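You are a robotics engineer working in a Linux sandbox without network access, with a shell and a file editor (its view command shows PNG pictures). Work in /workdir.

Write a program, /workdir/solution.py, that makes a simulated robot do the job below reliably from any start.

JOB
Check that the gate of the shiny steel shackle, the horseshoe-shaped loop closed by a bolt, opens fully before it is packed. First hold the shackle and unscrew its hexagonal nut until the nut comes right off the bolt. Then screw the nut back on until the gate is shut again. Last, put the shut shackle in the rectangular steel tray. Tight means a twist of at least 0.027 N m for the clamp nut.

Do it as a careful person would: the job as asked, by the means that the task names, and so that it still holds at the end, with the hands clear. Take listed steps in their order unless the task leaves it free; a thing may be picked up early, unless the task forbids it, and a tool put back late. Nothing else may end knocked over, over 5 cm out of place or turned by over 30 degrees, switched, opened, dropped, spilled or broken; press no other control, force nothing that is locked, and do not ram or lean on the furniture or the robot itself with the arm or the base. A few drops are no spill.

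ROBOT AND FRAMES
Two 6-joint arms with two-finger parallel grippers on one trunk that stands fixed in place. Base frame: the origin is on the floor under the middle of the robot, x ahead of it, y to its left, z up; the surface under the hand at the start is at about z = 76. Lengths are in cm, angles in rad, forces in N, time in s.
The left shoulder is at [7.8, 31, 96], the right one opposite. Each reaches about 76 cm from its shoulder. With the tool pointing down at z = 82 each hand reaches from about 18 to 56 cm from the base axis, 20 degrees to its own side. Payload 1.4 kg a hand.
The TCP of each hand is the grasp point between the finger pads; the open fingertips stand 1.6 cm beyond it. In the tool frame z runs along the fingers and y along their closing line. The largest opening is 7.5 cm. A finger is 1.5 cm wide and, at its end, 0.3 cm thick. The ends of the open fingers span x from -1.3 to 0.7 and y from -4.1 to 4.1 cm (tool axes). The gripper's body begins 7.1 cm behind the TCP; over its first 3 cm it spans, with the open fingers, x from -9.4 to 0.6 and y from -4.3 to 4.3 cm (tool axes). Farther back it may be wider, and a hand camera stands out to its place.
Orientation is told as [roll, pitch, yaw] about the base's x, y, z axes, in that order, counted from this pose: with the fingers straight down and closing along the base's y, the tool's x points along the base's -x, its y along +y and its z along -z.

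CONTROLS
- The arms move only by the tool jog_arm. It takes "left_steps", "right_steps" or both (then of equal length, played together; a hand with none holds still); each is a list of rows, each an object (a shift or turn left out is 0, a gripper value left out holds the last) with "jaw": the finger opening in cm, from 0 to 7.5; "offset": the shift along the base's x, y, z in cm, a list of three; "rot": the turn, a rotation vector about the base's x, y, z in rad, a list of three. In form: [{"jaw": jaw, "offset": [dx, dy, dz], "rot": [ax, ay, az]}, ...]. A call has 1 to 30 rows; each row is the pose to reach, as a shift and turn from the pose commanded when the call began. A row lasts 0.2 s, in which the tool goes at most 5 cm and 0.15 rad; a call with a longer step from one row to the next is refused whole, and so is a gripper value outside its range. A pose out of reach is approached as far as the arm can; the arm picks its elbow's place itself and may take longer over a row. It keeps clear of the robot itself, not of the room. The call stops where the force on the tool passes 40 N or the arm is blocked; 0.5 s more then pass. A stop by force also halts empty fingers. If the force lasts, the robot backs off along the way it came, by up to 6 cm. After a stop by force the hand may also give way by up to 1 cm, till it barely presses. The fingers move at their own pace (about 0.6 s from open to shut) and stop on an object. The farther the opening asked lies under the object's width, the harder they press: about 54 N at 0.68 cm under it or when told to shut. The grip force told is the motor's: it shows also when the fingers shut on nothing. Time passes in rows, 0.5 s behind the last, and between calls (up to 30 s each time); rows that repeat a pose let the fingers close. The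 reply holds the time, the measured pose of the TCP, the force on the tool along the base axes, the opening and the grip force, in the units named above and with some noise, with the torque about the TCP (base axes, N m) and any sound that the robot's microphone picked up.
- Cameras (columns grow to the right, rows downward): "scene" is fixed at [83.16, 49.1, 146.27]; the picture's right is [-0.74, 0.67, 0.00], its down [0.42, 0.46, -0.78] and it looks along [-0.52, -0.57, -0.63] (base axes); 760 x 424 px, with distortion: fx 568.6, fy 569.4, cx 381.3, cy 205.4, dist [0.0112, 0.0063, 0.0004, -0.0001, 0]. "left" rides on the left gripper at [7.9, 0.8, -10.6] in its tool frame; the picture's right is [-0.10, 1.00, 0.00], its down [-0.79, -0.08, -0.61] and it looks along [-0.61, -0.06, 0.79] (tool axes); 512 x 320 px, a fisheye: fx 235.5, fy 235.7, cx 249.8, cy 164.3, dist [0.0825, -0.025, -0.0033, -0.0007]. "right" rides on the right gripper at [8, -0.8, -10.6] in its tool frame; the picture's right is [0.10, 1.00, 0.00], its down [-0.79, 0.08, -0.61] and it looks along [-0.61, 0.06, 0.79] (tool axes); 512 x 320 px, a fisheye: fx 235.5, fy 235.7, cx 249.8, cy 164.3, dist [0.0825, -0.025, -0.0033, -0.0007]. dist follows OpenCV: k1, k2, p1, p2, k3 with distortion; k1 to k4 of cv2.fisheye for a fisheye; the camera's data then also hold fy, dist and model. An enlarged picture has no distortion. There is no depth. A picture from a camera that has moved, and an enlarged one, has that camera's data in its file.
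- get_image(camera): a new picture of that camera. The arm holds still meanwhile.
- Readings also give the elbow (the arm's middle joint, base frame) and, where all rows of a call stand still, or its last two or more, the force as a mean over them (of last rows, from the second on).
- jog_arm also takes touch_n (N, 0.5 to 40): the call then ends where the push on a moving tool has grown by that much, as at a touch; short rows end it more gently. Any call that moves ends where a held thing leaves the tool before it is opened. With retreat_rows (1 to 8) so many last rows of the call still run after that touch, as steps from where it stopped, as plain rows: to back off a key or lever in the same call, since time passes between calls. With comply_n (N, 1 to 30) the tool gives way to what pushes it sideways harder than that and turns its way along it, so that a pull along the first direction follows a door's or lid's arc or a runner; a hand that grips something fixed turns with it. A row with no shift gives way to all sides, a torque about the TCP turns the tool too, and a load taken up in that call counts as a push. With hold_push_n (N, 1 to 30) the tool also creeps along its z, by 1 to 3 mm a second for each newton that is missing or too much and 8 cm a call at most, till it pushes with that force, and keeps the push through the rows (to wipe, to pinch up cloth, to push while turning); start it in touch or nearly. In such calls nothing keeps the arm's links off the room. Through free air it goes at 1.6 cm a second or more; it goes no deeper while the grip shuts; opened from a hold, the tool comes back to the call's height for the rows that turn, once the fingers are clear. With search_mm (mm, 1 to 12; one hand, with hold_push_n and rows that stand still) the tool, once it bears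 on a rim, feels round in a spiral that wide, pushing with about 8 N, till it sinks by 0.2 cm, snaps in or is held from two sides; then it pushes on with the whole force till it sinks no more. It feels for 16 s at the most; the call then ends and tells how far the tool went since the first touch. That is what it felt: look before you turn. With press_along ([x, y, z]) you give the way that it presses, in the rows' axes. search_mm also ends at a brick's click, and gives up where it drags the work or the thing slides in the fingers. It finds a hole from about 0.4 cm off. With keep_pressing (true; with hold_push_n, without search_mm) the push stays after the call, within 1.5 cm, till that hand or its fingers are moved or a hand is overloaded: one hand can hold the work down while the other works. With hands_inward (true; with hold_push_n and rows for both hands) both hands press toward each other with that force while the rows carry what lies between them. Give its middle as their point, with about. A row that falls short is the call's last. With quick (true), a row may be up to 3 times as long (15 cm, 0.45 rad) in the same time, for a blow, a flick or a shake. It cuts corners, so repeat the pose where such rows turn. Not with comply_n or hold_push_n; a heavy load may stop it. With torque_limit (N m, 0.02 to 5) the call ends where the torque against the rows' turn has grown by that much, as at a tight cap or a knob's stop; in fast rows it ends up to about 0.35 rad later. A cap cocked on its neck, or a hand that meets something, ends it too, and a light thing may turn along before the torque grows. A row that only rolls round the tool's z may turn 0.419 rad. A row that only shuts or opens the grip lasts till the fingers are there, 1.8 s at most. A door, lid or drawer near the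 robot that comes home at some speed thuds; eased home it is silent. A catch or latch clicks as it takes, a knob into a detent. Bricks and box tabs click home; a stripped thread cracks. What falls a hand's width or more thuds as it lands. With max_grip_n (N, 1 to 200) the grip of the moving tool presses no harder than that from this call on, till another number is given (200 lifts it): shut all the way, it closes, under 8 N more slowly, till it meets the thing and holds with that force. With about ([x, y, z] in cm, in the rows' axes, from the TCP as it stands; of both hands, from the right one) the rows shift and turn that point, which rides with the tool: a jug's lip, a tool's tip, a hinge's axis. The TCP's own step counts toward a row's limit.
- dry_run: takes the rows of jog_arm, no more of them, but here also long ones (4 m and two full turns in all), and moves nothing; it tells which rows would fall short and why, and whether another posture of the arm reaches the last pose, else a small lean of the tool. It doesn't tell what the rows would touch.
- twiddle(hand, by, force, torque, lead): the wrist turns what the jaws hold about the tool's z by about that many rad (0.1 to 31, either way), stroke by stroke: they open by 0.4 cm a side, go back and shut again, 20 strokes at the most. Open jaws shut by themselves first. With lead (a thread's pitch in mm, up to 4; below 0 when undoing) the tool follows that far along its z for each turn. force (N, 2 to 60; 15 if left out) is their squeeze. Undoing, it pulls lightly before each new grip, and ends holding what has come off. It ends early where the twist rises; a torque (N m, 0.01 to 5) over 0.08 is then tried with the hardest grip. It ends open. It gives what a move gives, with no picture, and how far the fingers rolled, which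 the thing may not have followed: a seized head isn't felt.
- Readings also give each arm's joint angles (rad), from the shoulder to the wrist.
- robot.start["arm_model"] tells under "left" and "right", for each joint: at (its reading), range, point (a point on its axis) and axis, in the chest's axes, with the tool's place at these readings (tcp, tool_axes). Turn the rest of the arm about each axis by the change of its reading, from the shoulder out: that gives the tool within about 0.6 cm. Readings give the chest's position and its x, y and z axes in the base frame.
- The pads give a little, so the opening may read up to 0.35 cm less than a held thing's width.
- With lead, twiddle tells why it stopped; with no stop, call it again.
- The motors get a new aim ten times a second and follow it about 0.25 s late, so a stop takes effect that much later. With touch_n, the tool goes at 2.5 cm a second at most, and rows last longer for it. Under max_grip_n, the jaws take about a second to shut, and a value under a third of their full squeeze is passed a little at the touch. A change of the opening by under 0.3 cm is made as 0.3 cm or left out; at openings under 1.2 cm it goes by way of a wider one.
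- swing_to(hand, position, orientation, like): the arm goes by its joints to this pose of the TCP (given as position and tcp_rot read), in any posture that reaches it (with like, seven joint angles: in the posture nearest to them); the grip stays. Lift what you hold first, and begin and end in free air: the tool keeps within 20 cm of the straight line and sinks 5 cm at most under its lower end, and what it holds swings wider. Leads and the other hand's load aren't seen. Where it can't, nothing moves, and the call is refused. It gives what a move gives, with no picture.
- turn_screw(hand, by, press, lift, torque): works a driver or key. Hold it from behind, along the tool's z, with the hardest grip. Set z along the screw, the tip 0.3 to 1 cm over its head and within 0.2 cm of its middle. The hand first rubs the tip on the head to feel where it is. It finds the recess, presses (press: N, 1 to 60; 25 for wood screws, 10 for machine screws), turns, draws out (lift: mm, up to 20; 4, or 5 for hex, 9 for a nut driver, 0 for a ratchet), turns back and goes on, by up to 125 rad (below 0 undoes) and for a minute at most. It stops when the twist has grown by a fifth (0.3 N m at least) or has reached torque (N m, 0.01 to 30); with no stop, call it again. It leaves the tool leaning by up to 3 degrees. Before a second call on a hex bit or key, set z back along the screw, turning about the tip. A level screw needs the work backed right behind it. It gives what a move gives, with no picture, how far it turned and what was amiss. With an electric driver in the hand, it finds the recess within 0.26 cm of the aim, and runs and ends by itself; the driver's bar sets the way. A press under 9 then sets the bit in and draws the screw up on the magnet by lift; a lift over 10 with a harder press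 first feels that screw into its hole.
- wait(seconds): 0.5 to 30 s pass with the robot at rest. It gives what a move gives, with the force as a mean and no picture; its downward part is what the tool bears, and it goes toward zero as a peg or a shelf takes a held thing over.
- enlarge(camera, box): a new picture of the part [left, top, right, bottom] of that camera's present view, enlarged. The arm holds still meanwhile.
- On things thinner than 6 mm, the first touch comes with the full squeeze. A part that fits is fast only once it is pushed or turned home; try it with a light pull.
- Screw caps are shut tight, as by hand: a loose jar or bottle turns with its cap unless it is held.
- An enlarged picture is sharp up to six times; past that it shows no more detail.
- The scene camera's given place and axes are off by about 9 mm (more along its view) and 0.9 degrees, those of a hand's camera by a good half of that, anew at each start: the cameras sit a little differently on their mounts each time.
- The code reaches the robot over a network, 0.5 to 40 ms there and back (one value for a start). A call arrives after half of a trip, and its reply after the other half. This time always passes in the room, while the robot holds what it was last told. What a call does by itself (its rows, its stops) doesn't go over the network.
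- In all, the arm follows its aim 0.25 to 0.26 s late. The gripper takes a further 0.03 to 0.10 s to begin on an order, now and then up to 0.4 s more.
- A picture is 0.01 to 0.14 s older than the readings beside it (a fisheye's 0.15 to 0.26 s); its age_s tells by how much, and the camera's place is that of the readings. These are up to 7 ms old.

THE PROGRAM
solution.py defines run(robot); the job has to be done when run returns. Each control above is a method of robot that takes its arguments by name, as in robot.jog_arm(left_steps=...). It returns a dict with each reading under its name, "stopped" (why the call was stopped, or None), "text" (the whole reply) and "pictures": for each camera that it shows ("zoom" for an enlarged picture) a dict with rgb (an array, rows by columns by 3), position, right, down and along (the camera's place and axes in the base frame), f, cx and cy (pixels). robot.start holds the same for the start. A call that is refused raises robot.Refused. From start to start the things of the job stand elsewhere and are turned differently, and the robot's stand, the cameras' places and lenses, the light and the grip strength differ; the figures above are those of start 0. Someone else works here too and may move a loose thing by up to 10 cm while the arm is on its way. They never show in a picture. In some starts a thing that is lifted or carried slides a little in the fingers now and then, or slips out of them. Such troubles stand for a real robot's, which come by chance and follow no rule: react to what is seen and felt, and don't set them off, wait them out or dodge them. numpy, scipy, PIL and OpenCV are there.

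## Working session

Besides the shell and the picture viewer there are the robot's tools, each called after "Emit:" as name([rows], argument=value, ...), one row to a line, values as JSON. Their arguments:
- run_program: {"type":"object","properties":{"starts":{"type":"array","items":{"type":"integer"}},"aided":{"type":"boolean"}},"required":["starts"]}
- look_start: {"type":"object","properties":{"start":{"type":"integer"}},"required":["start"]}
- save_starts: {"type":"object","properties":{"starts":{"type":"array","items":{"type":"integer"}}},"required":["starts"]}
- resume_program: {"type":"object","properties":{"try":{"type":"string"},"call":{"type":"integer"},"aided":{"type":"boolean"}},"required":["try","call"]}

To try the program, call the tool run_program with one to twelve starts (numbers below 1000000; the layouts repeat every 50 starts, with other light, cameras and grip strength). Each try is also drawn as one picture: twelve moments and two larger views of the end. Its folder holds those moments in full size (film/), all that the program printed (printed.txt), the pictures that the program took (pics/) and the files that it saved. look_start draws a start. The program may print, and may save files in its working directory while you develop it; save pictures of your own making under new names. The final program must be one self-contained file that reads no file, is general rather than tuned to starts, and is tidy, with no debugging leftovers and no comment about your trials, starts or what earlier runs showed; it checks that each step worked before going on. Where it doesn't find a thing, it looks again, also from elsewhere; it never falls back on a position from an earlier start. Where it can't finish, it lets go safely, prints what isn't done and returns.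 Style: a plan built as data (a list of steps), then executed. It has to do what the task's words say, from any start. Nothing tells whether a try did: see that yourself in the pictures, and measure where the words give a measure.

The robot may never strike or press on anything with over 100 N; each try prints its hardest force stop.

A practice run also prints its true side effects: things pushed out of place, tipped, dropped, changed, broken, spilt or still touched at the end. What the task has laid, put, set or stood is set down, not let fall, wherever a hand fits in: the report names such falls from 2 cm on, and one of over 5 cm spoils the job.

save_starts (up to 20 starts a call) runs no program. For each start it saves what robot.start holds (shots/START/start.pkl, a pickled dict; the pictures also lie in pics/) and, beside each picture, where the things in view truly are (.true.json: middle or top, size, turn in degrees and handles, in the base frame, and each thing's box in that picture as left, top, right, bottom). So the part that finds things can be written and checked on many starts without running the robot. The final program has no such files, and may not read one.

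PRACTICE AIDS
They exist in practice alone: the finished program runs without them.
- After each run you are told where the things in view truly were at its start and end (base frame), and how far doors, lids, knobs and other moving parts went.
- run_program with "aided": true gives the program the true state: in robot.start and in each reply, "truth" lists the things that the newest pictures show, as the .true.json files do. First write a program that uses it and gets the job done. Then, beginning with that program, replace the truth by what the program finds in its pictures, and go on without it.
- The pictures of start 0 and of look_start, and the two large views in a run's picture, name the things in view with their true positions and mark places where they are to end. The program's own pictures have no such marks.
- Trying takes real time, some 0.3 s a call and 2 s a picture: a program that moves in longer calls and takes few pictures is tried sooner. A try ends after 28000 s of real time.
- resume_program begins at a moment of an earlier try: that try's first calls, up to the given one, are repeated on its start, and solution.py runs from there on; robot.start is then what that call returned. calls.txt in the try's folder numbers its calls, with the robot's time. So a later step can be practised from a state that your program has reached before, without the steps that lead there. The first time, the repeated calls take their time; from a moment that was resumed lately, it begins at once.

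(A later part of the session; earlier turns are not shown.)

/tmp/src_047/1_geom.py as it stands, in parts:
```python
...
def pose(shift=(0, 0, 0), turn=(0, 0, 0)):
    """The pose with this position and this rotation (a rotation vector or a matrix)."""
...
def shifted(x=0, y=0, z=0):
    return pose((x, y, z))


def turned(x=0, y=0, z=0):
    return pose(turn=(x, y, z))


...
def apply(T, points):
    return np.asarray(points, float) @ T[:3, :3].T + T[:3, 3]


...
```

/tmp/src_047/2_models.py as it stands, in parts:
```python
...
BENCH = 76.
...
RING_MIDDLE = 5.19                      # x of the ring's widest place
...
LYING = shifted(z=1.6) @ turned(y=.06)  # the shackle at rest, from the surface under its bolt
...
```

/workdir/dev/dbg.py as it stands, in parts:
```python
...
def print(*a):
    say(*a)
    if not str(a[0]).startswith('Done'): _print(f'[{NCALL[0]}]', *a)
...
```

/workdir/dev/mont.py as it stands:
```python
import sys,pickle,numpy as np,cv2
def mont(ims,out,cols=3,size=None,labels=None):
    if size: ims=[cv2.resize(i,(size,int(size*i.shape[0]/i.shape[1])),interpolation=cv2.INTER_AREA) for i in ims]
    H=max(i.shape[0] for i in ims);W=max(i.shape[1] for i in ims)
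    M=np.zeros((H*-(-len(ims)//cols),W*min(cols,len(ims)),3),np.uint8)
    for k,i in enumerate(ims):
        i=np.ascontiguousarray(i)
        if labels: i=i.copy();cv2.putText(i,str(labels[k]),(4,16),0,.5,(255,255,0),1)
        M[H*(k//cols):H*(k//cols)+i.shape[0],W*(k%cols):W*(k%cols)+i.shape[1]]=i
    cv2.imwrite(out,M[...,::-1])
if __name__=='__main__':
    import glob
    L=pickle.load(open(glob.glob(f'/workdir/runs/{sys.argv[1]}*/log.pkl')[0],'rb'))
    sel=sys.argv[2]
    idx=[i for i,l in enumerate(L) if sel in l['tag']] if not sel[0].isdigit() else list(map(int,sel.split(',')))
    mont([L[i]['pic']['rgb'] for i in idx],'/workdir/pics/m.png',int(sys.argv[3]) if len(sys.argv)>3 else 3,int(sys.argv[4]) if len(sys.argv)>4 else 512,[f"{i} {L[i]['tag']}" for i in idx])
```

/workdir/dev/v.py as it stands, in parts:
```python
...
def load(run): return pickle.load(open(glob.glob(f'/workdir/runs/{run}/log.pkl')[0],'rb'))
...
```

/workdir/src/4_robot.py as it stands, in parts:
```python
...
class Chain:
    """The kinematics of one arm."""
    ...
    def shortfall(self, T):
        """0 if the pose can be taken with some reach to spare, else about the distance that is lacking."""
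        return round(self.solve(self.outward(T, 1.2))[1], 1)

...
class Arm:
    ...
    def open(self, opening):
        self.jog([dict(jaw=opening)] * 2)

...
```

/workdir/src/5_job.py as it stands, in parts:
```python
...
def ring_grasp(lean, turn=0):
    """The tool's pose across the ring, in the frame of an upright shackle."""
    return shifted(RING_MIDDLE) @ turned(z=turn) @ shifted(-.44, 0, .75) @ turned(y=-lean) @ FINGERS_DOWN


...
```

View /workdir/runs/055_start43/film.png

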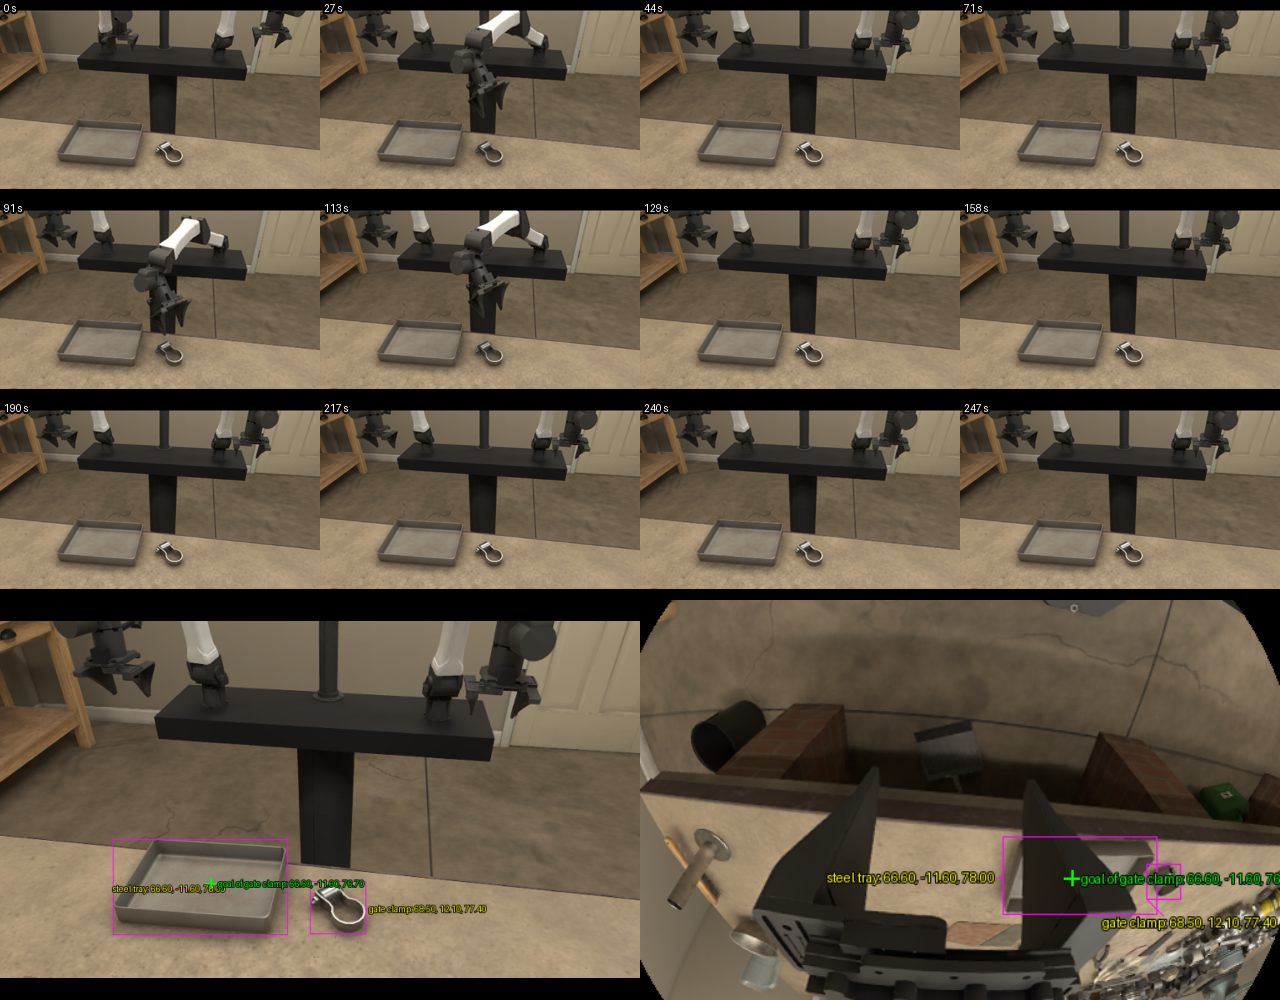

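```bash
cd /workdir; cp solution.py /tmp/solution_055.py; rm -rf /tmp/src_055; cp -r src /tmp/src_055; cd dev; cat ver.py; python3 ver.py 055 0 11; ls; cat b.sh; cat dbg.py | head -80; cat ed.py
```

```text
# ver.py RUN from to: nut off / nut seated / in tray, from a clean run's own pictures
import sys,glob,json,re,cv2,numpy as np
from mont import mont
ims=[];lab=[]
for d in sorted(glob.glob(f'/workdir/runs/{sys.argv[1]}_*'))[int(sys.argv[2]):int(sys.argv[3])]:
    s=d.split('start')[1]; C=''.join(l.split()[3][0] for l in open(d+'/calls.txt') if l[0].isdigit())
    Z={int(f.split('/')[-1][:3]):json.load(open(f)) for f in glob.glob(d+'/pics/*_zoom.json')}
    assert C.count('e')==len(Z),(C.count('e'),len(Z))
    pic=lambda call:sorted(Z)[C[:call].count('e')-1]
    off=pic([m.end() for m in re.finditer('jeeee+',C) if m.start()>100][0]-1)
    seat=pic([m.end() for m in re.finditer('ejee+jee+',C)][-1])
    for k,t in((off,'off'),(seat,'seated'),(max(Z),'end')):
        ims.append(cv2.imread(f'{d}/pics/{k:03d}_zoom.png')[...,::-1]);lab.append(f'{s} {t} #{k}')
mont(ims,'../pics/m.png',6,256,lab)
L.py
N.py
arm.py
b.sh
ba.py
cfg.py
dbg.py
e1.py
e10.py
e11.py
e12.py
e13.py
e14.py
e15.py
e2.py
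e3.py
e4.py
e5.py
e6.py
e7.py
e8.py
e9.py
ed.py
fba.py
fba2.py
fba3.py
finger.npy
finger2.npy
fr.py
lib.py
mk.sh
mont.py
ov.py
parts.py
pc.py
q7.py
rec.py
rect.py
res.py
seen104.pkl
shape.npy
slides.py
sm.py
t1.py
t10.py
t11.py
t12.py
t13.py
t14.py
t2.py
t20.py
t21.py
t22.py
t23.py
t24.py
t25.py
t26.py
t27.py
t28.py
t3.py
t4.py
t40.py
t5.py
t6.py
t7.py
t8.py
t9.py
tr.py
v.py
v2.py
ver.py
views.pkl
vis.py
x1.py
x10.py
x11.py
x12.py
x13.py
x14.py
x2.py
x3.py
x4.py
x5.py
x6.py
x7.py
x8.py
x9.py
#!/bin/bash
# b.sh [extra dev files]: dev build
cd /workdir/dev; cat ../src/[1-9]_*.py dbg.py "$@" > ../solution.py; python3 -m py_compile ../solution.py


# ---- dev only ----
import pickle, time, traceback, functools
np.set_printoptions(precision=3, suppress=True, linewidth=170)
LOG = []; JOB = [None]; NCALL = [0]; TRUTH = {}
def _clock(): return JOB[0].scene.link.readings['clock'] if JOB[0] and hasattr(JOB[0], 'scene') else 0
_print = print; _LOGF = [None]
def say(*a):
    if not _LOGF[0]: _LOGF[0] = open('log.txt', 'w')
    _print(f'[{NCALL[0]} {_clock()}]', *a, file=_LOGF[0], flush=True)
def print(*a):
    say(*a)
    if not str(a[0]).startswith('Done'): _print(f'[{NCALL[0]}]', *a)
def _pack(p): return dict(data={k: (cv2.imencode('.png', v)[1] if k == 'rgb' else v) for k, v in p.data.items()}, camera=p.camera, screens=[s.astype('f4') for s in p.screens])
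_call = Link.call
def call(self, control, **a):
    try: r = _call(self, control, **a); NCALL[0] += 1
    except Setback as e: print('REFUSED', e, str(a)[:400]); raise
    ex = [l for l in r['text'].split('\n') if l and not l.startswith(('left_', 'right_', 'chest', 'clock', 'right joints allow', 'left joints allow'))]
    if control == 'jog_arm' and ex: say('   >>', ex)
    return r
Link.call = call
def _wrap(name, after):
    f = globals()[name]
    def g(*a, **k):
        r = f(*a, **k); after(r, *a, **k); return r
    globals()[name] = g
def _who(): return '/'.join(f.name for f in traceback.extract_stack() if hasattr(Job, f.name) and f.name[0] != '_')
def _log(kind, pics, shape, fit, guess):
    LOG.append(dict(kind=kind, who=_who(), call=NCALL[0], pics=[_pack(p) for p in pics], fit=tuple(fit), guess=guess, P=[p.outline(shape, fit.pose)[0].astype('f4') for p in pics]))
def _s(r, picture, shape, guesses, reach, *a, **k):
    _log('shackle', [picture], shape, r, guesses[0]); say(f'  #{len(LOG) - 1}', _who(), reach, f'{r.score:.2f}', 'd', parts_of(inv(guesses[0]) @ r.pose))
_wrap('search', _s)
def _f(r, pictures, shape, T, *a):
    if shape is NUT: _log('nut', pictures, shape, r, T); say(f'  #{len(LOG) - 1} NUT {r.score:.2f}', parts_of(r.pose))
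    if shape is TRAY:
        r = Fit(pictures[0].share_shown(TRAY, r.pose), r.pose)
        if LOG and LOG[-1]['kind'] == 'tray' and LOG[-1]['call'] == NCALL[0]:
            if LOG[-1]['fit'][0] > r.score: return 
            LOG.pop()
        _log('tray', pictures, shape, r, T)
_wrap('fit_shape', _f)
_wrap('fit_mount', lambda r, p, o: say(f'  MOUNT {r.score:.2f}', parts_of(inv(p[0].camera) @ r.pose)))
def _m(name, after):
    f = getattr(Job, name)
    @functools.wraps(f)
    def g(self, *a, **k):
        r = f(self, *a, **k); after(self, r, *a, **k); return r
    setattr(Job, name, g)
def _held(j): return parts_of(ring_grasp(.55) @ j.held @ (np.eye(4) if j.holder.side == 'left' else OVERTURNED) @ shifted(RING_MIDDLE)) - [RING_MIDDLE, 0, 0, 0, 0, 0]
_m('spot_tray', lambda j, r, c: say(f'  #{len(LOG) - 1} TRAY {c.name} {LOG[-1]["fit"][0]:.2f}', r if r is None else parts_of(r)))
_m('sight', lambda j, r, *a, **k: say('     bearing', np.array(j.bearing())))
_m('check_hold', lambda j, r: say('  HELD', _held(j), j.holder.opening, j.holder.reading('grasp_force')))
_m('read_loose_nut', lambda j, r: say('  INHAND', j.nut_in_hand))
_m('turn_nut', lambda j, r, *a, **k: say('TURNED', r, round(j.nut_y, 3), j.turner.opening, j.holder.opening))
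BEAR = []
_m('sight', lambda j, r, *a, **k: BEAR.append(apply(inv(j.seen) @ j.turner.tool, (0, 0, .7))))
_nca = Job.nut_comes_along
def nut_comes_along(j):
    BEAR.clear(); r = _nca(j); say('PULL', r, '/'.join(f'{norm(b - BEAR[0]):.2f}'.lstrip('0') for b in BEAR[1:])); return r
Job.nut_comes_along = nut_comes_along
_init = Job.__init__
def init(self, robot): JOB[0] = self; _init(self, robot)
Job.__init__ = init
def _state(tag):
    j = JOB[0]
    pickle.dump(dict(job={k: v for k, v in vars(j).items() if k not in ('arms', 'holder', 'turner', 'scene')}, holder=j.holder.side, offset=j.scene.offset, arms=[(a.sag, a.command, a.camera.mount) for a in j.arms], start=START[0]), open(f'state_{NCALL[0]}.pkl', 'wb'))
def _step(s):
    def act(j): _state(s.name); say('STEP', s.name); return s.action(j)
    return s._replace(action=act)
PLAN = [_step(s) for s in PLAN]
START = [None]; RESUME = None; _run = run
def run(robot):
    START[0] = {k: v for k, v in robot.start.items() if k != 'truth'}; t0 = time.time()
    if RESUME:
        st = pickle.load(open(f'/workdir/runs/{RESUME[0]}/state_{RESUME[1]}.pkl', 'rb')); now = robot.start; START[0] = st['start']; NCALL[0] = RESUME[1]
        class Proxy:
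            start = st['start']
            def __getattr__(s, k): return getattr(real, k)
def sub(p, old, new):
    s=open(p).read(); assert s.count(old)==1,(p,old,s.count(old)); open(p,'w').write(s.replace(old,new))
def between(p,a,b,new):
    s=open(p).read(); i=s.index(a); j=s.index(b,i) if b else len(s); open(p,'w').write(s[:i]+new+s[j:])
G,M,V,R,J=('/workdir/src/'+f for f in ('1_geom.py','2_models.py','3_vision.py','4_robot.py','5_job.py'))
D='/workdir/dev/dbg.py'
```

View /workdir/pics/m.png

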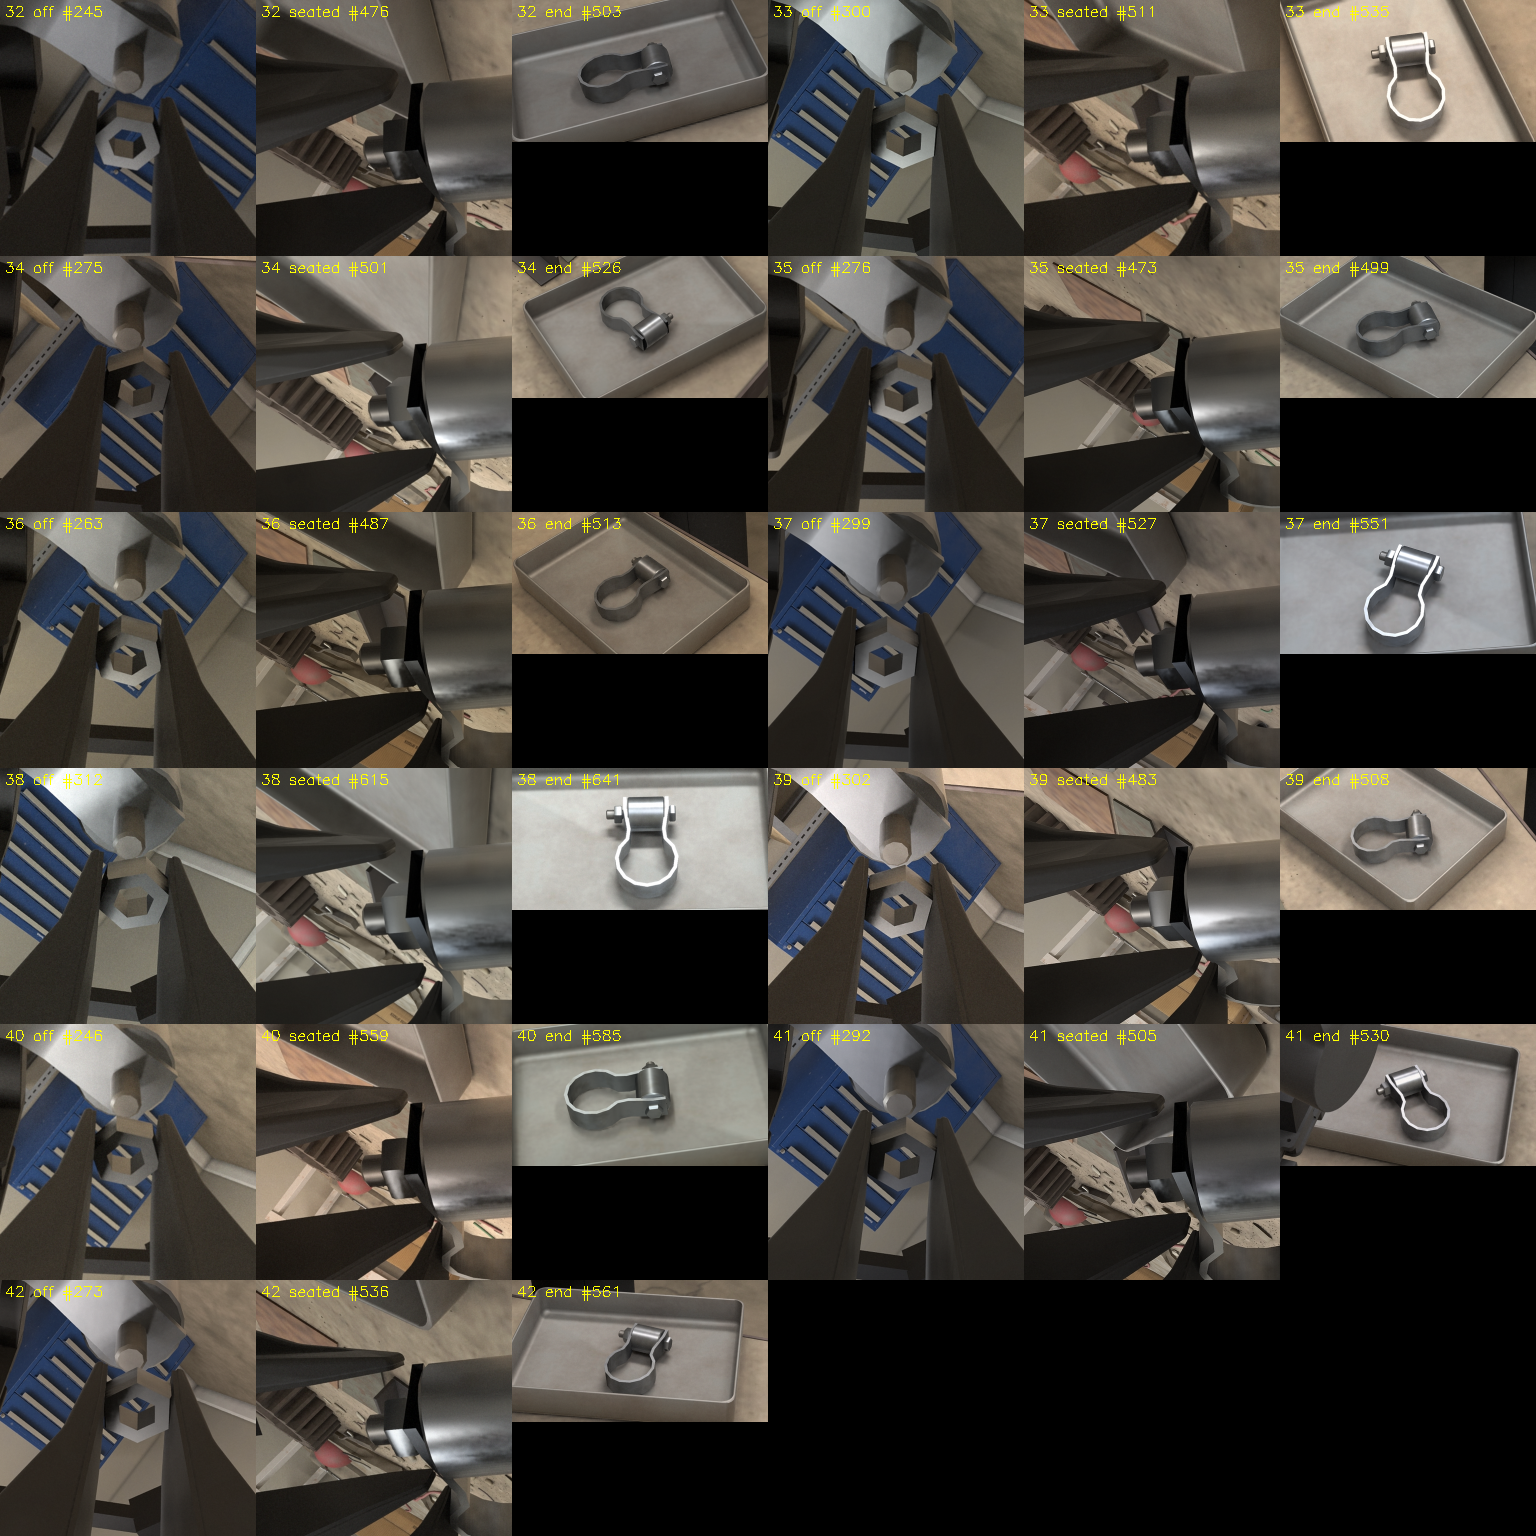

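```bash
cd /workdir; ls shots | tr '\n' ' '; echo; python3 - <<'E'
import json,glob,os
for d in sorted(glob.glob('shots/*'),key=lambda s:int(s.split('/')[1])):
    s=int(d.split('/')[1])
    got={}
    for f in glob.glob(d+'/pics/*.true.json'):
        t=json.load(open(f))
        L=t if isinstance(t,list) else t.get('things',t)
        for o in L:
            if o['name'] in('gate clamp','steel tray'): got[o['name']]=o
    print(s,[(k[:4],v.get('middle'),v.get('turn',v.get('turned'))) for k,v in sorted(got.items())])
E
```

```text
0 1 10 11 12 13 14 15 16 17 18 19 2 3 4 5 50 51 52 53 54 55 56 57 58 59 6 60 61 62 63 64 65 66 67 68 69 7 8 9 
0 [('gate', None, None), ('stee', None, None)]
1 [('gate', None, None), ('stee', None, None)]
2 [('gate', None, None), ('stee', None, None)]
3 [('gate', None, None), ('stee', None, None)]
4 [('gate', None, None), ('stee', None, None)]
5 [('gate', None, None), ('stee', None, None)]
6 [('gate', None, None), ('stee', None, None)]
7 [('gate', None, None), ('stee', None, None)]
8 [('gate', None, None), ('stee', None, None)]
9 [('gate', None, None), ('stee', None, None)]
10 [('gate', None, None), ('stee', None, None)]
11 [('gate', None, None), ('stee', None, None)]
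12 [('gate', None, None), ('stee', None, None)]
13 [('gate', None, None), ('stee', None, None)]
14 [('gate', None, None), ('stee', None, None)]
15 [('gate', None, None), ('stee', None, None)]
16 [('gate', None, None), ('stee', None, None)]
17 [('gate', None, None), ('stee', None, None)]
18 [('gate', None, None), ('stee', None, None)]
19 [('gate', None, None), ('stee', None, None)]
50 [('gate', None, None), ('stee', None, None)]
51 [('gate', None, None), ('stee', None, None)]
52 [('gate', None, None), ('stee', None, None)]
53 [('gate', None, None), ('stee', None, None)]
54 [('gate', None, None), ('stee', None, None)]
55 [('gate', None, None), ('stee', None, None)]
56 [('gate', None, None), ('stee', None, None)]
57 [('gate', None, None), ('stee', None, None)]
58 [('gate', None, None), ('stee', None, None)]
59 [('gate', None, None), ('stee', None, None)]
60 [('gate', None, None), ('stee', None, None)]
61 [('gate', None, None), ('stee', None, None)]
62 [('gate', None, None), ('stee', None, None)]
63 [('gate', None, None), ('stee', None, None)]
64 [('gate', None, None), ('stee', None, None)]
65 [('gate', None, None), ('stee', None, None)]
66 [('gate', None, None), ('stee', None, None)]
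67 [('gate', None, None), ('stee', None, None)]
68 [('gate', None, None), ('stee', None, None)]
69 [('gate', None, None), ('stee', None, None)]
```

Emit:
run_program(starts=[44,45,46,47,48,49])

```text
start 44: the program ran to its end; ended at 851 s after 600 calls; force stops 0; side effects: none; picture: runs/056_start44/film.png
truly, at the start (base frame, cm): gate clamp middle [64.1, 9.7, 77.4], turned 0.0 degrees; steel tray middle [47.8, -5.6, 78.0], turned 147.0 degrees; clamp nut middle [60.8, 7.5, 77.6], turned 0.0 degrees
truly, at the end (base frame, cm): gate clamp middle [48.3, -6.2, 77.8], turned -38.0 degrees; steel tray middle [47.8, -5.6, 78.0], turned 147.0 degrees; rusty plate middle [54.0, -37.3, 76.1], turned -135.0 degrees; polish tin middle [29.0, -62.9, 77.4], turned -135.0 degrees; scrap plate middle [60.4, -30.9, 76.1], turned -135.0 degrees; wax tin middle [35.7, -71.1, 77.7], turned -135.0 degrees; clamp nut middle [44.3, -5.9, 78.0], turned -38.0 degrees; gear wheel middle [56.0, -65.9, 80.0], turned -135.0 degrees; angle iron middle [66.5, -25.3, 77.7], turned 126.0 degrees
Done: find the tray.
Done: find the shackle.
Done: find how the hand cameras sit.
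Done: take hold of the shackle.
Could not bring the free hand to the nut: the shackle has to be taken anew.
Done: find the tray.
Done: find the shackle.
Done: take hold of the shackle.
Could not bring the free hand to the nut: the shackle has to be taken anew.
Done: find the tray.
Done: find the shackle.
Done: take hold of the shackle.
Could not bring the free hand to the nut: the shackle has to be taken anew.
Done: find the tray.
Done: find the shackle.
Done: take hold of the shackle.
Done: bring the free hand to the nut.
Done: unscrew the nut.
Done: take the nut right off the bolt.
Done: start the nut on the thread again.
Done: screw the nut down.
Done: tighten the nut.
Done: take the free hand away.
Done: lay the shackle in the tray.
Done: see that it lies in the tray.

start 45: the program ran to its end; ended at 665 s after 459 calls; force stops 0; side effects: none; picture: runs/056_start45/film.png
truly, at the start (base frame, cm): gate clamp middle [60.6, 13.2, 77.4], turned 0.0 degrees; steel tray middle [40.2, -9.5, 78.0], turned 82.0 degrees; clamp nut middle [57.3, 11.0, 77.6], turned 0.0 degrees; rusty plate middle [50.4, -33.8, 76.1], turned -135.0 degrees; scrap plate middle [56.9, -27.4, 76.1], turned -135.0 degrees; angle iron middle [62.9, -21.8, 77.7], turned 126.0 degrees; stone chip middle [66.5, -19.8, 76.8], turned -104.0 degrees; stone chip middle [68.1, -16.4, 76.7], turned -78.0 degrees
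truly, at the end (base frame, cm): gate clamp middle [42.5, -9.0, 77.8], turned -48.0 degrees; steel tray middle [40.2, -9.5, 78.0], turned 82.0 degrees; rusty plate middle [50.4, -33.8, 76.1], turned -135.0 degrees; polish tin middle [25.5, -59.4, 77.4], turned -135.0 degrees; scrap plate middle [56.9, -27.4, 76.1], turned -135.0 degrees; cement flake middle [57.8, -49.3, 76.1], turned 26.0 degrees; cement flake middle [59.7, -46.1, 76.2], turned 3.0 degrees; wax tin middle [32.2, -67.5, 77.7], turned -135.0 degrees; gear wheel middle [52.4, -62.4, 80.0], turned -135.0 degrees; cement flake middle [61.9, -40.7, 76.2], turned -32.0 degrees; clamp nut middle [38.7, -8.0, 78.0], turned -49.0 degrees; cement flake middle [63.3, -38.6, 76.1], turned -5.0 degrees; wire end middle [63.4, -44.2, 76.1], turned -92.0 degrees; cement flake middle [63.8, -47.4, 76.2], turned -10.0 degrees; angle iron middle [62.9, -21.8, 77.7], turned 126.0 degrees; cement flake middle [66.4, -45.7, 76.2], turned -24.0 degrees
Done: find the tray.
Done: find the shackle.
Done: find how the hand cameras sit.
Done: take hold of the shackle.
Done: bring the free hand to the nut.
Done: unscrew the nut.
Done: take the nut right off the bolt.
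Done: start the nut on the thread again.
Done: screw the nut down.
Done: tighten the nut.
Done: take the free hand away.
Done: lay the shackle in the tray.
Done: see that it lies in the tray.

start 46: the program ran to its end; ended at 654 s after 440 calls; force stops 0; side effects: none; picture: runs/056_start46/film.png
truly, at the start (base frame, cm): gate clamp middle [60.6, 6.1, 77.4], turned 0.0 degrees; steel tray middle [38.6, -18.2, 78.0], turned 33.0 degrees; rusty plate middle [50.4, -40.9, 76.1], turned -135.0 degrees; scrap plate middle [56.9, -34.5, 76.1], turned -135.0 degrees; angle iron middle [62.9, -28.9, 77.7], turned 126.0 degrees; stone chip middle [66.5, -26.9, 76.8], turned -104.0 degrees; stone chip middle [68.1, -23.5, 76.7], turned -78.0 degrees; stone chip middle [69.0, -29.9, 76.5], turned -125.0 degrees
truly, at the end (base frame, cm): gate clamp middle [39.2, -19.5, 77.8], turned -60.0 degrees; steel tray middle [38.6, -18.2, 78.0], turned 33.0 degrees; rusty plate middle [50.4, -40.9, 76.1], turned -135.0 degrees; clamp nut middle [35.7, -17.8, 78.0], turned -60.0 degrees; scrap plate middle [56.9, -34.5, 76.1], turned -135.0 degrees; polish tin middle [25.5, -66.5, 77.4], turned -135.0 degrees; angle iron middle [62.9, -28.9, 77.7], turned 126.0 degrees; gear wheel middle [52.4, -69.5, 80.0], turned -135.0 degrees; stone chip middle [67.6, -43.2, 76.4], turned -112.0 degrees; wax tin middle [32.2, -74.6, 77.7], turned -135.0 degrees; stone chip middle [66.5, -26.9, 76.8], turned -104.0 degrees; stone chip middle [69.0, -29.9, 76.5], turned -125.0 degrees; stone chip middle [68.1, -23.5, 76.7], turned -78.0 degrees
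truly, parts that move: pliers handle turns from 0 (shut) to 32 (open) degrees: 0 at the start, 0 to 0 on the way, 0 at the end
Done: find the tray.
Done: find the shackle.
Done: find how the hand cameras sit.
Done: take hold of the shackle.
Done: bring the free hand to the nut.
Done: unscrew the nut.
Done: take the nut right off the bolt.
Done: start the nut on the thread again.
Done: screw the nut down.
Done: tighten the nut.
Done: take the free hand away.
Done: lay the shackle in the tray.
Done: see that it lies in the tray.

start 47: the program ran to its end; ended at 697 s after 491 calls; force stops 0; side effects: none; picture: runs/056_start47/film.png
truly, at the start (base frame, cm): gate clamp middle [50.0, 9.6, 77.4], turned 0.0 degrees; steel tray middle [37.1, -9.5, 78.0], turned -156.0 degrees; scrap plate middle [46.2, -30.9, 76.1], turned -135.0 degrees; angle iron middle [52.3, -25.3, 77.7], turned 126.0 degrees; rusty plate middle [39.8, -37.3, 76.1], turned -135.0 degrees; stone chip middle [55.9, -23.3, 76.8], turned -104.0 degrees; clamp nut middle [46.7, 7.5, 77.6], turned 0.0 degrees; stone chip middle [57.5, -19.9, 76.7], turned -78.0 degrees; stone chip middle [58.4, -26.3, 76.5], turned -125.0 degrees; stone chip middle [60.1, -20.2, 76.4], turned -62.0 degrees; stone chip middle [60.4, -23.7, 76.3], turned -29.0 degrees; cement flake middle [56.0, -34.9, 76.2], turned -46.0 degrees; stone chip middle [61.5, -28.2, 76.4], turned -41.0 degrees; stone chip middle [63.8, -15.0, 76.3], turned -170.0 degrees; stone chip middle [63.3, -23.8, 76.3], turned -46.0 degrees; stone chip middle [64.3, -20.7, 76.3], turned -85.0 degrees
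truly, at the end (base frame, cm): gate clamp middle [37.8, -9.3, 77.8], turned -59.0 degrees; steel tray middle [37.1, -9.5, 78.0], turned -156.0 degrees; rusty plate middle [39.8, -37.3, 76.1], turned -135.0 degrees; cement flake middle [43.5, -47.7, 76.2], turned -16.0 degrees; scrap plate middle [46.2, -30.9, 76.1], turned -135.0 degrees; cement flake middle [51.3, -44.2, 76.2], turned -32.0 degrees; cement flake middle [49.1, -49.6, 76.2], turned 3.0 degrees; cement flake middle [52.7, -42.1, 76.1], turned -5.0 degrees; cement flake middle [47.2, -52.8, 76.1], turned 26.0 degrees; angle iron middle [52.3, -25.3, 77.7], turned 126.0 degrees; cement flake middle [54.4, -44.1, 76.2], turned -115.0 degrees; cement flake middle [49.9, -53.6, 76.2], turned -102.0 degrees; cement flake middle [56.0, -34.9, 76.2], turned -46.0 degrees; stone chip middle [57.0, -39.6, 76.4], turned -112.0 degrees; cement flake middle [53.2, -51.0, 76.2], turned -10.0 degrees; cement flake middle [55.8, -49.2, 76.2], turned -24.0 degrees
Done: find the tray.
Done: find the shackle.
Done: find how the hand cameras sit.
Done: take hold of the shackle.
Done: bring the free hand to the nut.
Done: unscrew the nut.
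Done: take the nut right off the bolt.
Done: start the nut on the thread again.
Done: screw the nut down.
Done: tighten the nut.
Done: take the free hand away.
Done: lay the shackle in the tray.
Done: see that it lies in the tray.

start 48: the program ran to its end; ended at 696 s after 500 calls; force stops 0; side effects: none; picture: runs/056_start48/film.png
truly, at the start (base frame, cm): gate clamp middle [53.5, 6.1, 77.4], turned 0.0 degrees; steel tray middle [30.2, -18.6, 78.0], turned 104.0 degrees; rusty plate middle [43.4, -40.9, 76.1], turned -135.0 degrees; scrap plate middle [49.8, -34.5, 76.1], turned -135.0 degrees; angle iron middle [55.8, -28.9, 77.7], turned 126.0 degrees; stone chip middle [59.4, -26.9, 76.8], turned -104.0 degrees; stone chip middle [61.0, -23.5, 76.7], turned -78.0 degrees; clamp nut middle [50.2, 3.9, 77.6], turned 0.0 degrees; stone chip middle [61.9, -29.9, 76.5], turned -125.0 degrees; stone chip middle [63.7, -23.8, 76.4], turned -62.0 degrees; stone chip middle [63.9, -27.3, 76.3], turned -29.0 degrees; cement flake middle [59.6, -38.4, 76.2], turned -46.0 degrees; stone chip middle [65.0, -31.7, 76.4], turned -41.0 degrees; cement flake middle [56.2, -45.7, 76.1], turned -5.0 degrees; stone chip middle [66.9, -27.4, 76.3], turned -46.0 degrees; stone chip middle [67.3, -18.6, 76.3], turned -170.0 degrees
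truly, at the end (base frame, cm): gate clamp middle [30.6, -18.5, 77.8], turned -64.0 degrees; steel tray middle [30.2, -18.6, 78.0], turned 104.0 degrees; rusty plate middle [43.4, -40.9, 76.1], turned -135.0 degrees; scrap plate middle [49.8, -34.5, 76.1], turned -135.0 degrees; clamp nut middle [27.3, -16.5, 78.0], turned -64.0 degrees; angle iron middle [55.8, -28.9, 77.7], turned 126.0 degrees; cement flake middle [54.9, -47.8, 76.2], turned -32.0 degrees; cement flake middle [56.2, -45.7, 76.1], turned -5.0 degrees; cement flake middle [52.6, -53.2, 76.2], turned 3.0 degrees; cement flake middle [59.6, -38.4, 76.2], turned -46.0 degrees; stone chip middle [60.5, -43.2, 76.4], turned -112.0 degrees; stone chip middle [59.4, -26.9, 76.8], turned -104.0 degrees; cement flake middle [56.7, -54.5, 76.2], turned -10.0 degrees; stone chip middle [61.9, -29.9, 76.5], turned -125.0 degrees; cement flake middle [60.7, -49.9, 76.2], turned -57.0 degrees; cement flake middle [59.3, -52.8, 76.2], turned -24.0 degrees
Done: find the tray.
Done: find the shackle.
Done: find how the hand cameras sit.
Done: take hold of the shackle.
Done: bring the free hand to the nut.
Done: unscrew the nut.
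Done: take the nut right off the bolt.
Done: start the nut on the thread again.
Done: screw the nut down.
Done: tighten the nut.
Done: take the free hand away.
Done: lay the shackle in the tray.
Done: see that it lies in the tray.

start 49: the program ran to its end; ended at 644 s after 419 calls; force stops 0; side effects: none; picture: runs/056_start49/film.png
truly, at the start (base frame, cm): gate clamp middle [57.1, 9.6, 77.4], turned 0.0 degrees; steel tray middle [40.7, -4.9, 78.0], turned 54.0 degrees; clamp nut middle [53.8, 7.5, 77.6], turned 0.0 degrees; rusty plate middle [46.9, -37.3, 76.1], turned -135.0 degrees; scrap plate middle [53.3, -30.9, 76.1], turned -135.0 degrees; angle iron middle [59.4, -25.3, 77.7], turned 126.0 degrees
truly, at the end (base frame, cm): gate clamp middle [41.0, -5.6, 77.8], turned -50.0 degrees; steel tray middle [40.7, -5.0, 78.0], turned 54.0 degrees; rusty plate middle [46.9, -37.3, 76.1], turned -135.0 degrees; cement flake middle [50.6, -47.6, 76.2], turned -16.0 degrees; scrap plate middle [53.3, -30.9, 76.1], turned -135.0 degrees; cement flake middle [56.2, -49.6, 76.2], turned 3.0 degrees; cement flake middle [54.3, -52.8, 76.1], turned 26.0 degrees; cement flake middle [58.4, -44.2, 76.2], turned -32.0 degrees; polish tin middle [21.9, -62.9, 77.4], turned -135.0 degrees; cement flake middle [59.8, -42.1, 76.1], turned -5.0 degrees; angle iron middle [59.4, -25.3, 77.7], turned 126.0 degrees; cement flake middle [57.0, -53.6, 76.2], turned -102.0 degrees; wire end middle [59.9, -47.8, 76.1], turned -92.0 degrees; gear wheel middle [48.9, -65.9, 80.0], turned -135.0 degrees; cement flake middle [60.2, -51.0, 76.2], turned -10.0 degrees; cement flake middle [63.1, -34.9, 76.2], turned -46.0 degrees
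Done: find the tray.
Done: find the shackle.
Done: find how the hand cameras sit.
Done: take hold of the shackle.
Done: bring the free hand to the nut.
Done: unscrew the nut.
Done: take the nut right off the bolt.
Done: start the nut on the thread again.
Done: screw the nut down.
Done: tighten the nut.
Done: take the free hand away.
Done: lay the shackle in the tray.
Done: see that it lies in the tray.
```

```bash
cd /workdir/dev; cat pc.py; cat sm.py; sed -n 80,200p dbg.py; cat x14.py; echo ------; cat x10.py; echo -----; cat x13.py; awk '{printf "%s:%s ", $1, substr($4,1,1)}' ../runs/056_start44/calls.txt | cut -c1-1100
```

```text
# pc.py cols size run:call,call : zoom pictures by call number
import sys,glob,cv2
from mont import mont
ims=[];lab=[]
for a in sys.argv[3:]:
    r,cs=a.split(':'); d='/workdir/runs/'+r
    C=''.join(l.split()[3][0] for l in open(d+'/calls.txt') if l[0].isdigit()); Z=sorted(glob.glob(d+'/pics/*_zoom.png'))
    for c in cs.split(','):
        lo,hi=map(int,(c+'-'+c).split('-')[:2])
        for k in range(lo,hi+1):
            if C[k-1]=='e': ims.append(cv2.imread(Z[C[:k].count('e')-1])[...,::-1]); lab.append(f'{r[9:]} call {k}')
mont(ims,'../pics/m.png',int(sys.argv[1]),int(sys.argv[2]),lab)
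# sm.py RUN : one line per try
import sys,glob,re,numpy as np
for d in sorted(glob.glob(f'/workdir/runs/{sys.argv[1]}_*'),key=lambda d:int(d.split('start')[1])):
    L=open(d+'/log.txt').read().split('\n')
    g=lambda p:[m.group(1) for l in L if (m:=re.search(p,l))]
    H=[np.array(h.split(),float) for h in g(r'HELD \[(.*?)\]')]
    dh=np.abs(np.array(H)-H[0]).max(0) if H else np.zeros(6)
    mn=lambda p:min(map(float,g(p)),default=0)
    print(d.split('start')[1].rjust(4),'slip',''.join(x[0] for x in g(r'SLIPON (\w+)')),'pull',' '.join(g(r'PULL \w+ (\S+)')),'turns',len(g(r'(TURNED)')),'y',g(r'TURNED \w+ (\S+)')[-1:],
      f'held {dh[:3].max():.2f} {dh[3:].max():.2f}','min sight',mn(r'sight \d+ (\S+)'),'hold',mn(r'check_hold \d+ (\S+)'),'nut',mn(r'NUT (\S+)'),'conf',g(r'confirm/\S*spot_shackle \d+ (\S+)')[:7],'tray',' '.join(g(r'TRAY (\w+ \S+)')).replace('scene ','s').replace('right ','r').replace('left ','l')[:60])
            def __getattr__(s, k): return getattr(real, k)
        real, robot = robot, Proxy()
        def init2(self, r):
            init(self, r); vars(self).update(st['job']); self.scene.link.readings.update(now); self.scene.offset = st.get('offset', self.scene.offset)
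            self.holder, self.turner = self.arms if st['holder'] == 'left' else self.arms[::-1]
            for a, v in zip(self.arms, st['arms']): a.sag, a.command, a.camera.mount = v
            self.scene.link.call('wait', seconds=.5)
        Job.__init__ = init2
    try: _run(robot)
    except SystemExit: pass
    finally:
        pickle.dump(LOG, open('log.pkl', 'wb')); print('real', round(time.time() - t0), 'cpu', round(time.process_time()))
_m('slip_nut_on', lambda j, r, *a: say('SLIPON', r, j.off_from(j.on_bolt(0, j.showing_roll))[:3, 3]))
_lower = Arm.lower
def lower(self, T):
    mv = self.move; L = []
    def move(X, *a, **k): mv(X, *a, **k); L.append(f"{(X - T)[2, 3]:.1f}:{(self.tool - X)[2, 3]:.2f}/{self.reading('contact_force')[2]:.0f}")
    self.move = move
    try: return _lower(self, T)
    finally: del self.move; say('  LOWER', *L)
Arm.lower = lower
# log every move of the turner / holder
_follow = Arm.follow
def follow(self, poses, touching=False, **o):
    j = JOB[0]; other = [a for a in j.arms if a is not self][0]; o0 = other.tool; t0 = self.tool
    try: return _follow(self, poses, touching, **o)
    finally:
        want = self.chain.solve(poses[-1], self.angles)[0]
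        say('      MV', self.side[0], len(poses), 'T' if touching else '-', 'miss', parts_of(inv(poses[-1]) @ self.tool)[:3].round(2), 'q', ((want - self.angles) * 1000).round(), 'sag', (self.sag * 1000).round(),
            'F', np.round(self.reading('contact_force')), 'other', (other.tool - o0)[:3, 3].round(2))
Arm.follow = follow
------
# forced troubles, chosen by the try's folder name
import os
def _loosen(j, n=3, rows=3):
    h = j.holder; say('TROUBLE loosen', n)
    h.jog([dict(jaw=0)] * 2, max_grip_n=n); h.jog([dict()] * rows); h.jog([dict(jaw=0)] * 2, max_grip_n=200)
def _drop(j): say('TROUBLE drop'); j.holder.open(7.4); j.holder.jog([dict()] * 3); j.holder.grip(200)
def _dropnut(j): say('TROUBLE drop nut'); j.turner.open(3); j.turner.jog([dict()] * 3); j.turner.grip(30)
_count = Counter()
def hook(name, nth, act):
    f = getattr(Job, name)
    @functools.wraps(f)
    def g(self, *a, **k):
        _count[name, nth] += 1
        if _count[name, nth] == nth: act(self)
        return f(self, *a, **k)
    setattr(Job, name, g)
def short():
    PLAN[:] = [s for s in PLAN if s.gives not in ('nut loose', 'gate opened', 'nut on', 'nut down')]
    PLAN[:] = [s._replace(action=lambda j: j.read_nut()) if s.gives == 'nut tight' else s for s in PLAN]
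K = int(os.getcwd().split('start')[-1])
def _swing(j): _loosen(j, 1)
-----
def _tilt(v):
    def f(j): j.scene.mount = j.scene.mount @ pose(turn=v)
    return f
T_ = {206: ('slip_nut_on', 1, _drop), 207: ('place_in_tray', 2, _drop), 211: ('place_in_tray', 1, _swing),
      213: ('look_round', 1, _tilt((.07, 0, 0))), 214: ('look_round', 1, _tilt((-.07, 0, 0))), 215: ('look_round', 1, _tilt((0, .08, 0))), 161: ('look_round', 1, _tilt((0, 0, 0)))}
hook(*T_[K])
if K != 206: short()
1:g 2:g 3:e 4:j 5:j 6:e 7:j 8:e 9:j 10:j 11:j 12:e 13:j 14:e 15:j 16:g 17:e 18:j 19:j 20:e 21:g 22:e 23:j 24:j 25:j 26:j 27:e 28:j 29:j 30:j 31:e 32:j 33:e 34:j 35:e 36:j 37:j 38:e 39:e 40:j 41:j 42:j 43:j 44:j 45:j 46:j 47:j 48:j 49:j 50:j 51:j 52:j 53:j 54:j 55:j 56:j 57:g 58:g 59:e 60:g 61:e 62:j 63:j 64:e 65:g 66:e 67:j 68:j 69:j 70:e 71:j 72:j 73:e 74:j 75:j 76:e 77:j 78:j 79:j 80:e 81:j 82:e 83:j 84:j 85:e 86:e 87:j 88:j 89:j 90:j 91:j 92:j 93:j 94:j 95:j 96:j 97:j 98:j 99:j 100:j 101:j 102:j 103:j 104:j 105:g 106:g 107:e 108:g 109:e 110:j 111:j 112:e 113:g 114:e 115:j 116:j 117:e 118:j 119:j 120:e 121:j 122:j 123:e 124:j 125:e 126:j 127:j 128:e 129:e 130:j 131:j 132:j 133:j 134:j 135:j 136:j 137:j 138:j 139:j 140:j 141:j 142:j 143:j 144:j 145:j 146:j 147:j 148:g 149:g 150:e 151:g 152:e 153:j 154:j 155:e 156:g 157:e 158:j 159:j 160:e 161:j 162:j 163:j 164:j 165:e 166:j 167:j 168:e 169:j 170:e 171:j 172:j 173:e 174:e 175:j 176:j 177:j 178:e 179:e 180:j 181:j 182:j 183:e 184:j 185:e 186:j 187:e 188:j 189:j 190:e 191:j 192:j 193:j 194:e 195:j 196:j 197:e 198:e 199:e 200:j 201:j 20
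```

```bash
cd /workdir/dev; cat > k1.py <<'E'
import pickle,sys
exec(open('/tmp/solution_055.py').read())
np.set_printoptions(precision=2,suppress=True,linewidth=200)
st=pickle.load(open('/workdir/shots/0/start.pkl','rb'))
L,Rr=Chain(st,'left'),Chain(st,'right')
print(L.limits.T); print(L.points); print(L.axes)
# farthest radial distance of the ring's middle, by lean and by angle between the lean's way and the radial
for lean in (0,.3,.55,.65,.75,.85,.95,1.05):
    row=[]
    for off in np.radians([0,10,20,30,45,60,90]):
        r=75
        while r>30 and L.shortfall(pose(np.r_[L.shoulder[:2]+(r,0),BENCH+1.29],(0,0,off))@shifted(-RING_MIDDLE)@turned(y=0)@pose((RING_MIDDLE,0,0),(0,.06,0))@shifted(-RING_MIDDLE)@ring_grasp(lean)): r-=.5
        row.append(r)
    T=shifted(z=BENCH)@LYING@ring_grasp(lean)
    print(lean,row,'camera z',apply(T,(7.9,.8,-10.6))[2]-BENCH, 'cam x', apply(T,(7.9,.8,-10.6))[0])
E
python3 k1.py
```

```text
[[-2.58 -1.54  0.03 -1.54  0.03 -2.06]
 [ 3.02  2.06  3.05  1.54  3.11  2.06]]
[[  5.99  30.01  91.91]
 [  7.75  30.96  96.  ]
 [  9.72  32.04 122.3 ]
 [ 31.86  44.11 122.83]
 [ 35.33  46.   115.43]
 [ 31.85  44.14 111.9 ]]
[[ 0.    0.   -1.  ]
 [-0.48  0.88  0.  ]
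 [-0.48  0.88  0.  ]
 [-0.48  0.88  0.  ]
 [ 0.88  0.48  0.  ]
 [ 0.   -0.01  1.  ]]
0 [46.5, 46.5, 47.0, 47.0, 48.0, 49.0, 51.5] camera z 13.118462748674816 cam x -2.463740227254198
0.3 [53.5, 53.5, 53.5, 53.5, 53.0, 53.0, 52.0] camera z 10.482153158831181 cam x -5.40679227190686
0.55 [60.0, 59.5, 59.5, 58.5, 57.5, 55.5, 51.5] camera z 7.69860515888918 cam x -7.172638428082434
0.65 [62.0, 62.0, 61.5, 61.0, 59.0, 56.5, 51.0] camera z 6.476540491624775 cam x -7.675432638214997
0.75 [64.5, 64.0, 63.5, 62.5, 60.5, 57.5, 50.5] camera z 5.210385393589817 cam x -8.0537120804782
0.85 [66.5, 66.5, 65.5, 64.5, 62.0, 58.5, 50.0] camera z 3.912790867988633 cam x -8.303697111727505
0.95 [68.5, 68.5, 67.5, 66.5, 63.5, 59.5, 49.0] camera z 2.596722050393325 cam x -8.422889964164735
1.05 [70.5, 70.0, 69.5, 68.0, 65.0, 60.5, 47.5] camera z 1.2753286653947526 cam x -8.410099702208257
```

```bash
cd /workdir/dev; python3 pc.py 5 300 056_start44:33-39,80-86,123-129,168-174 && echo ok
```

```text
ok
```

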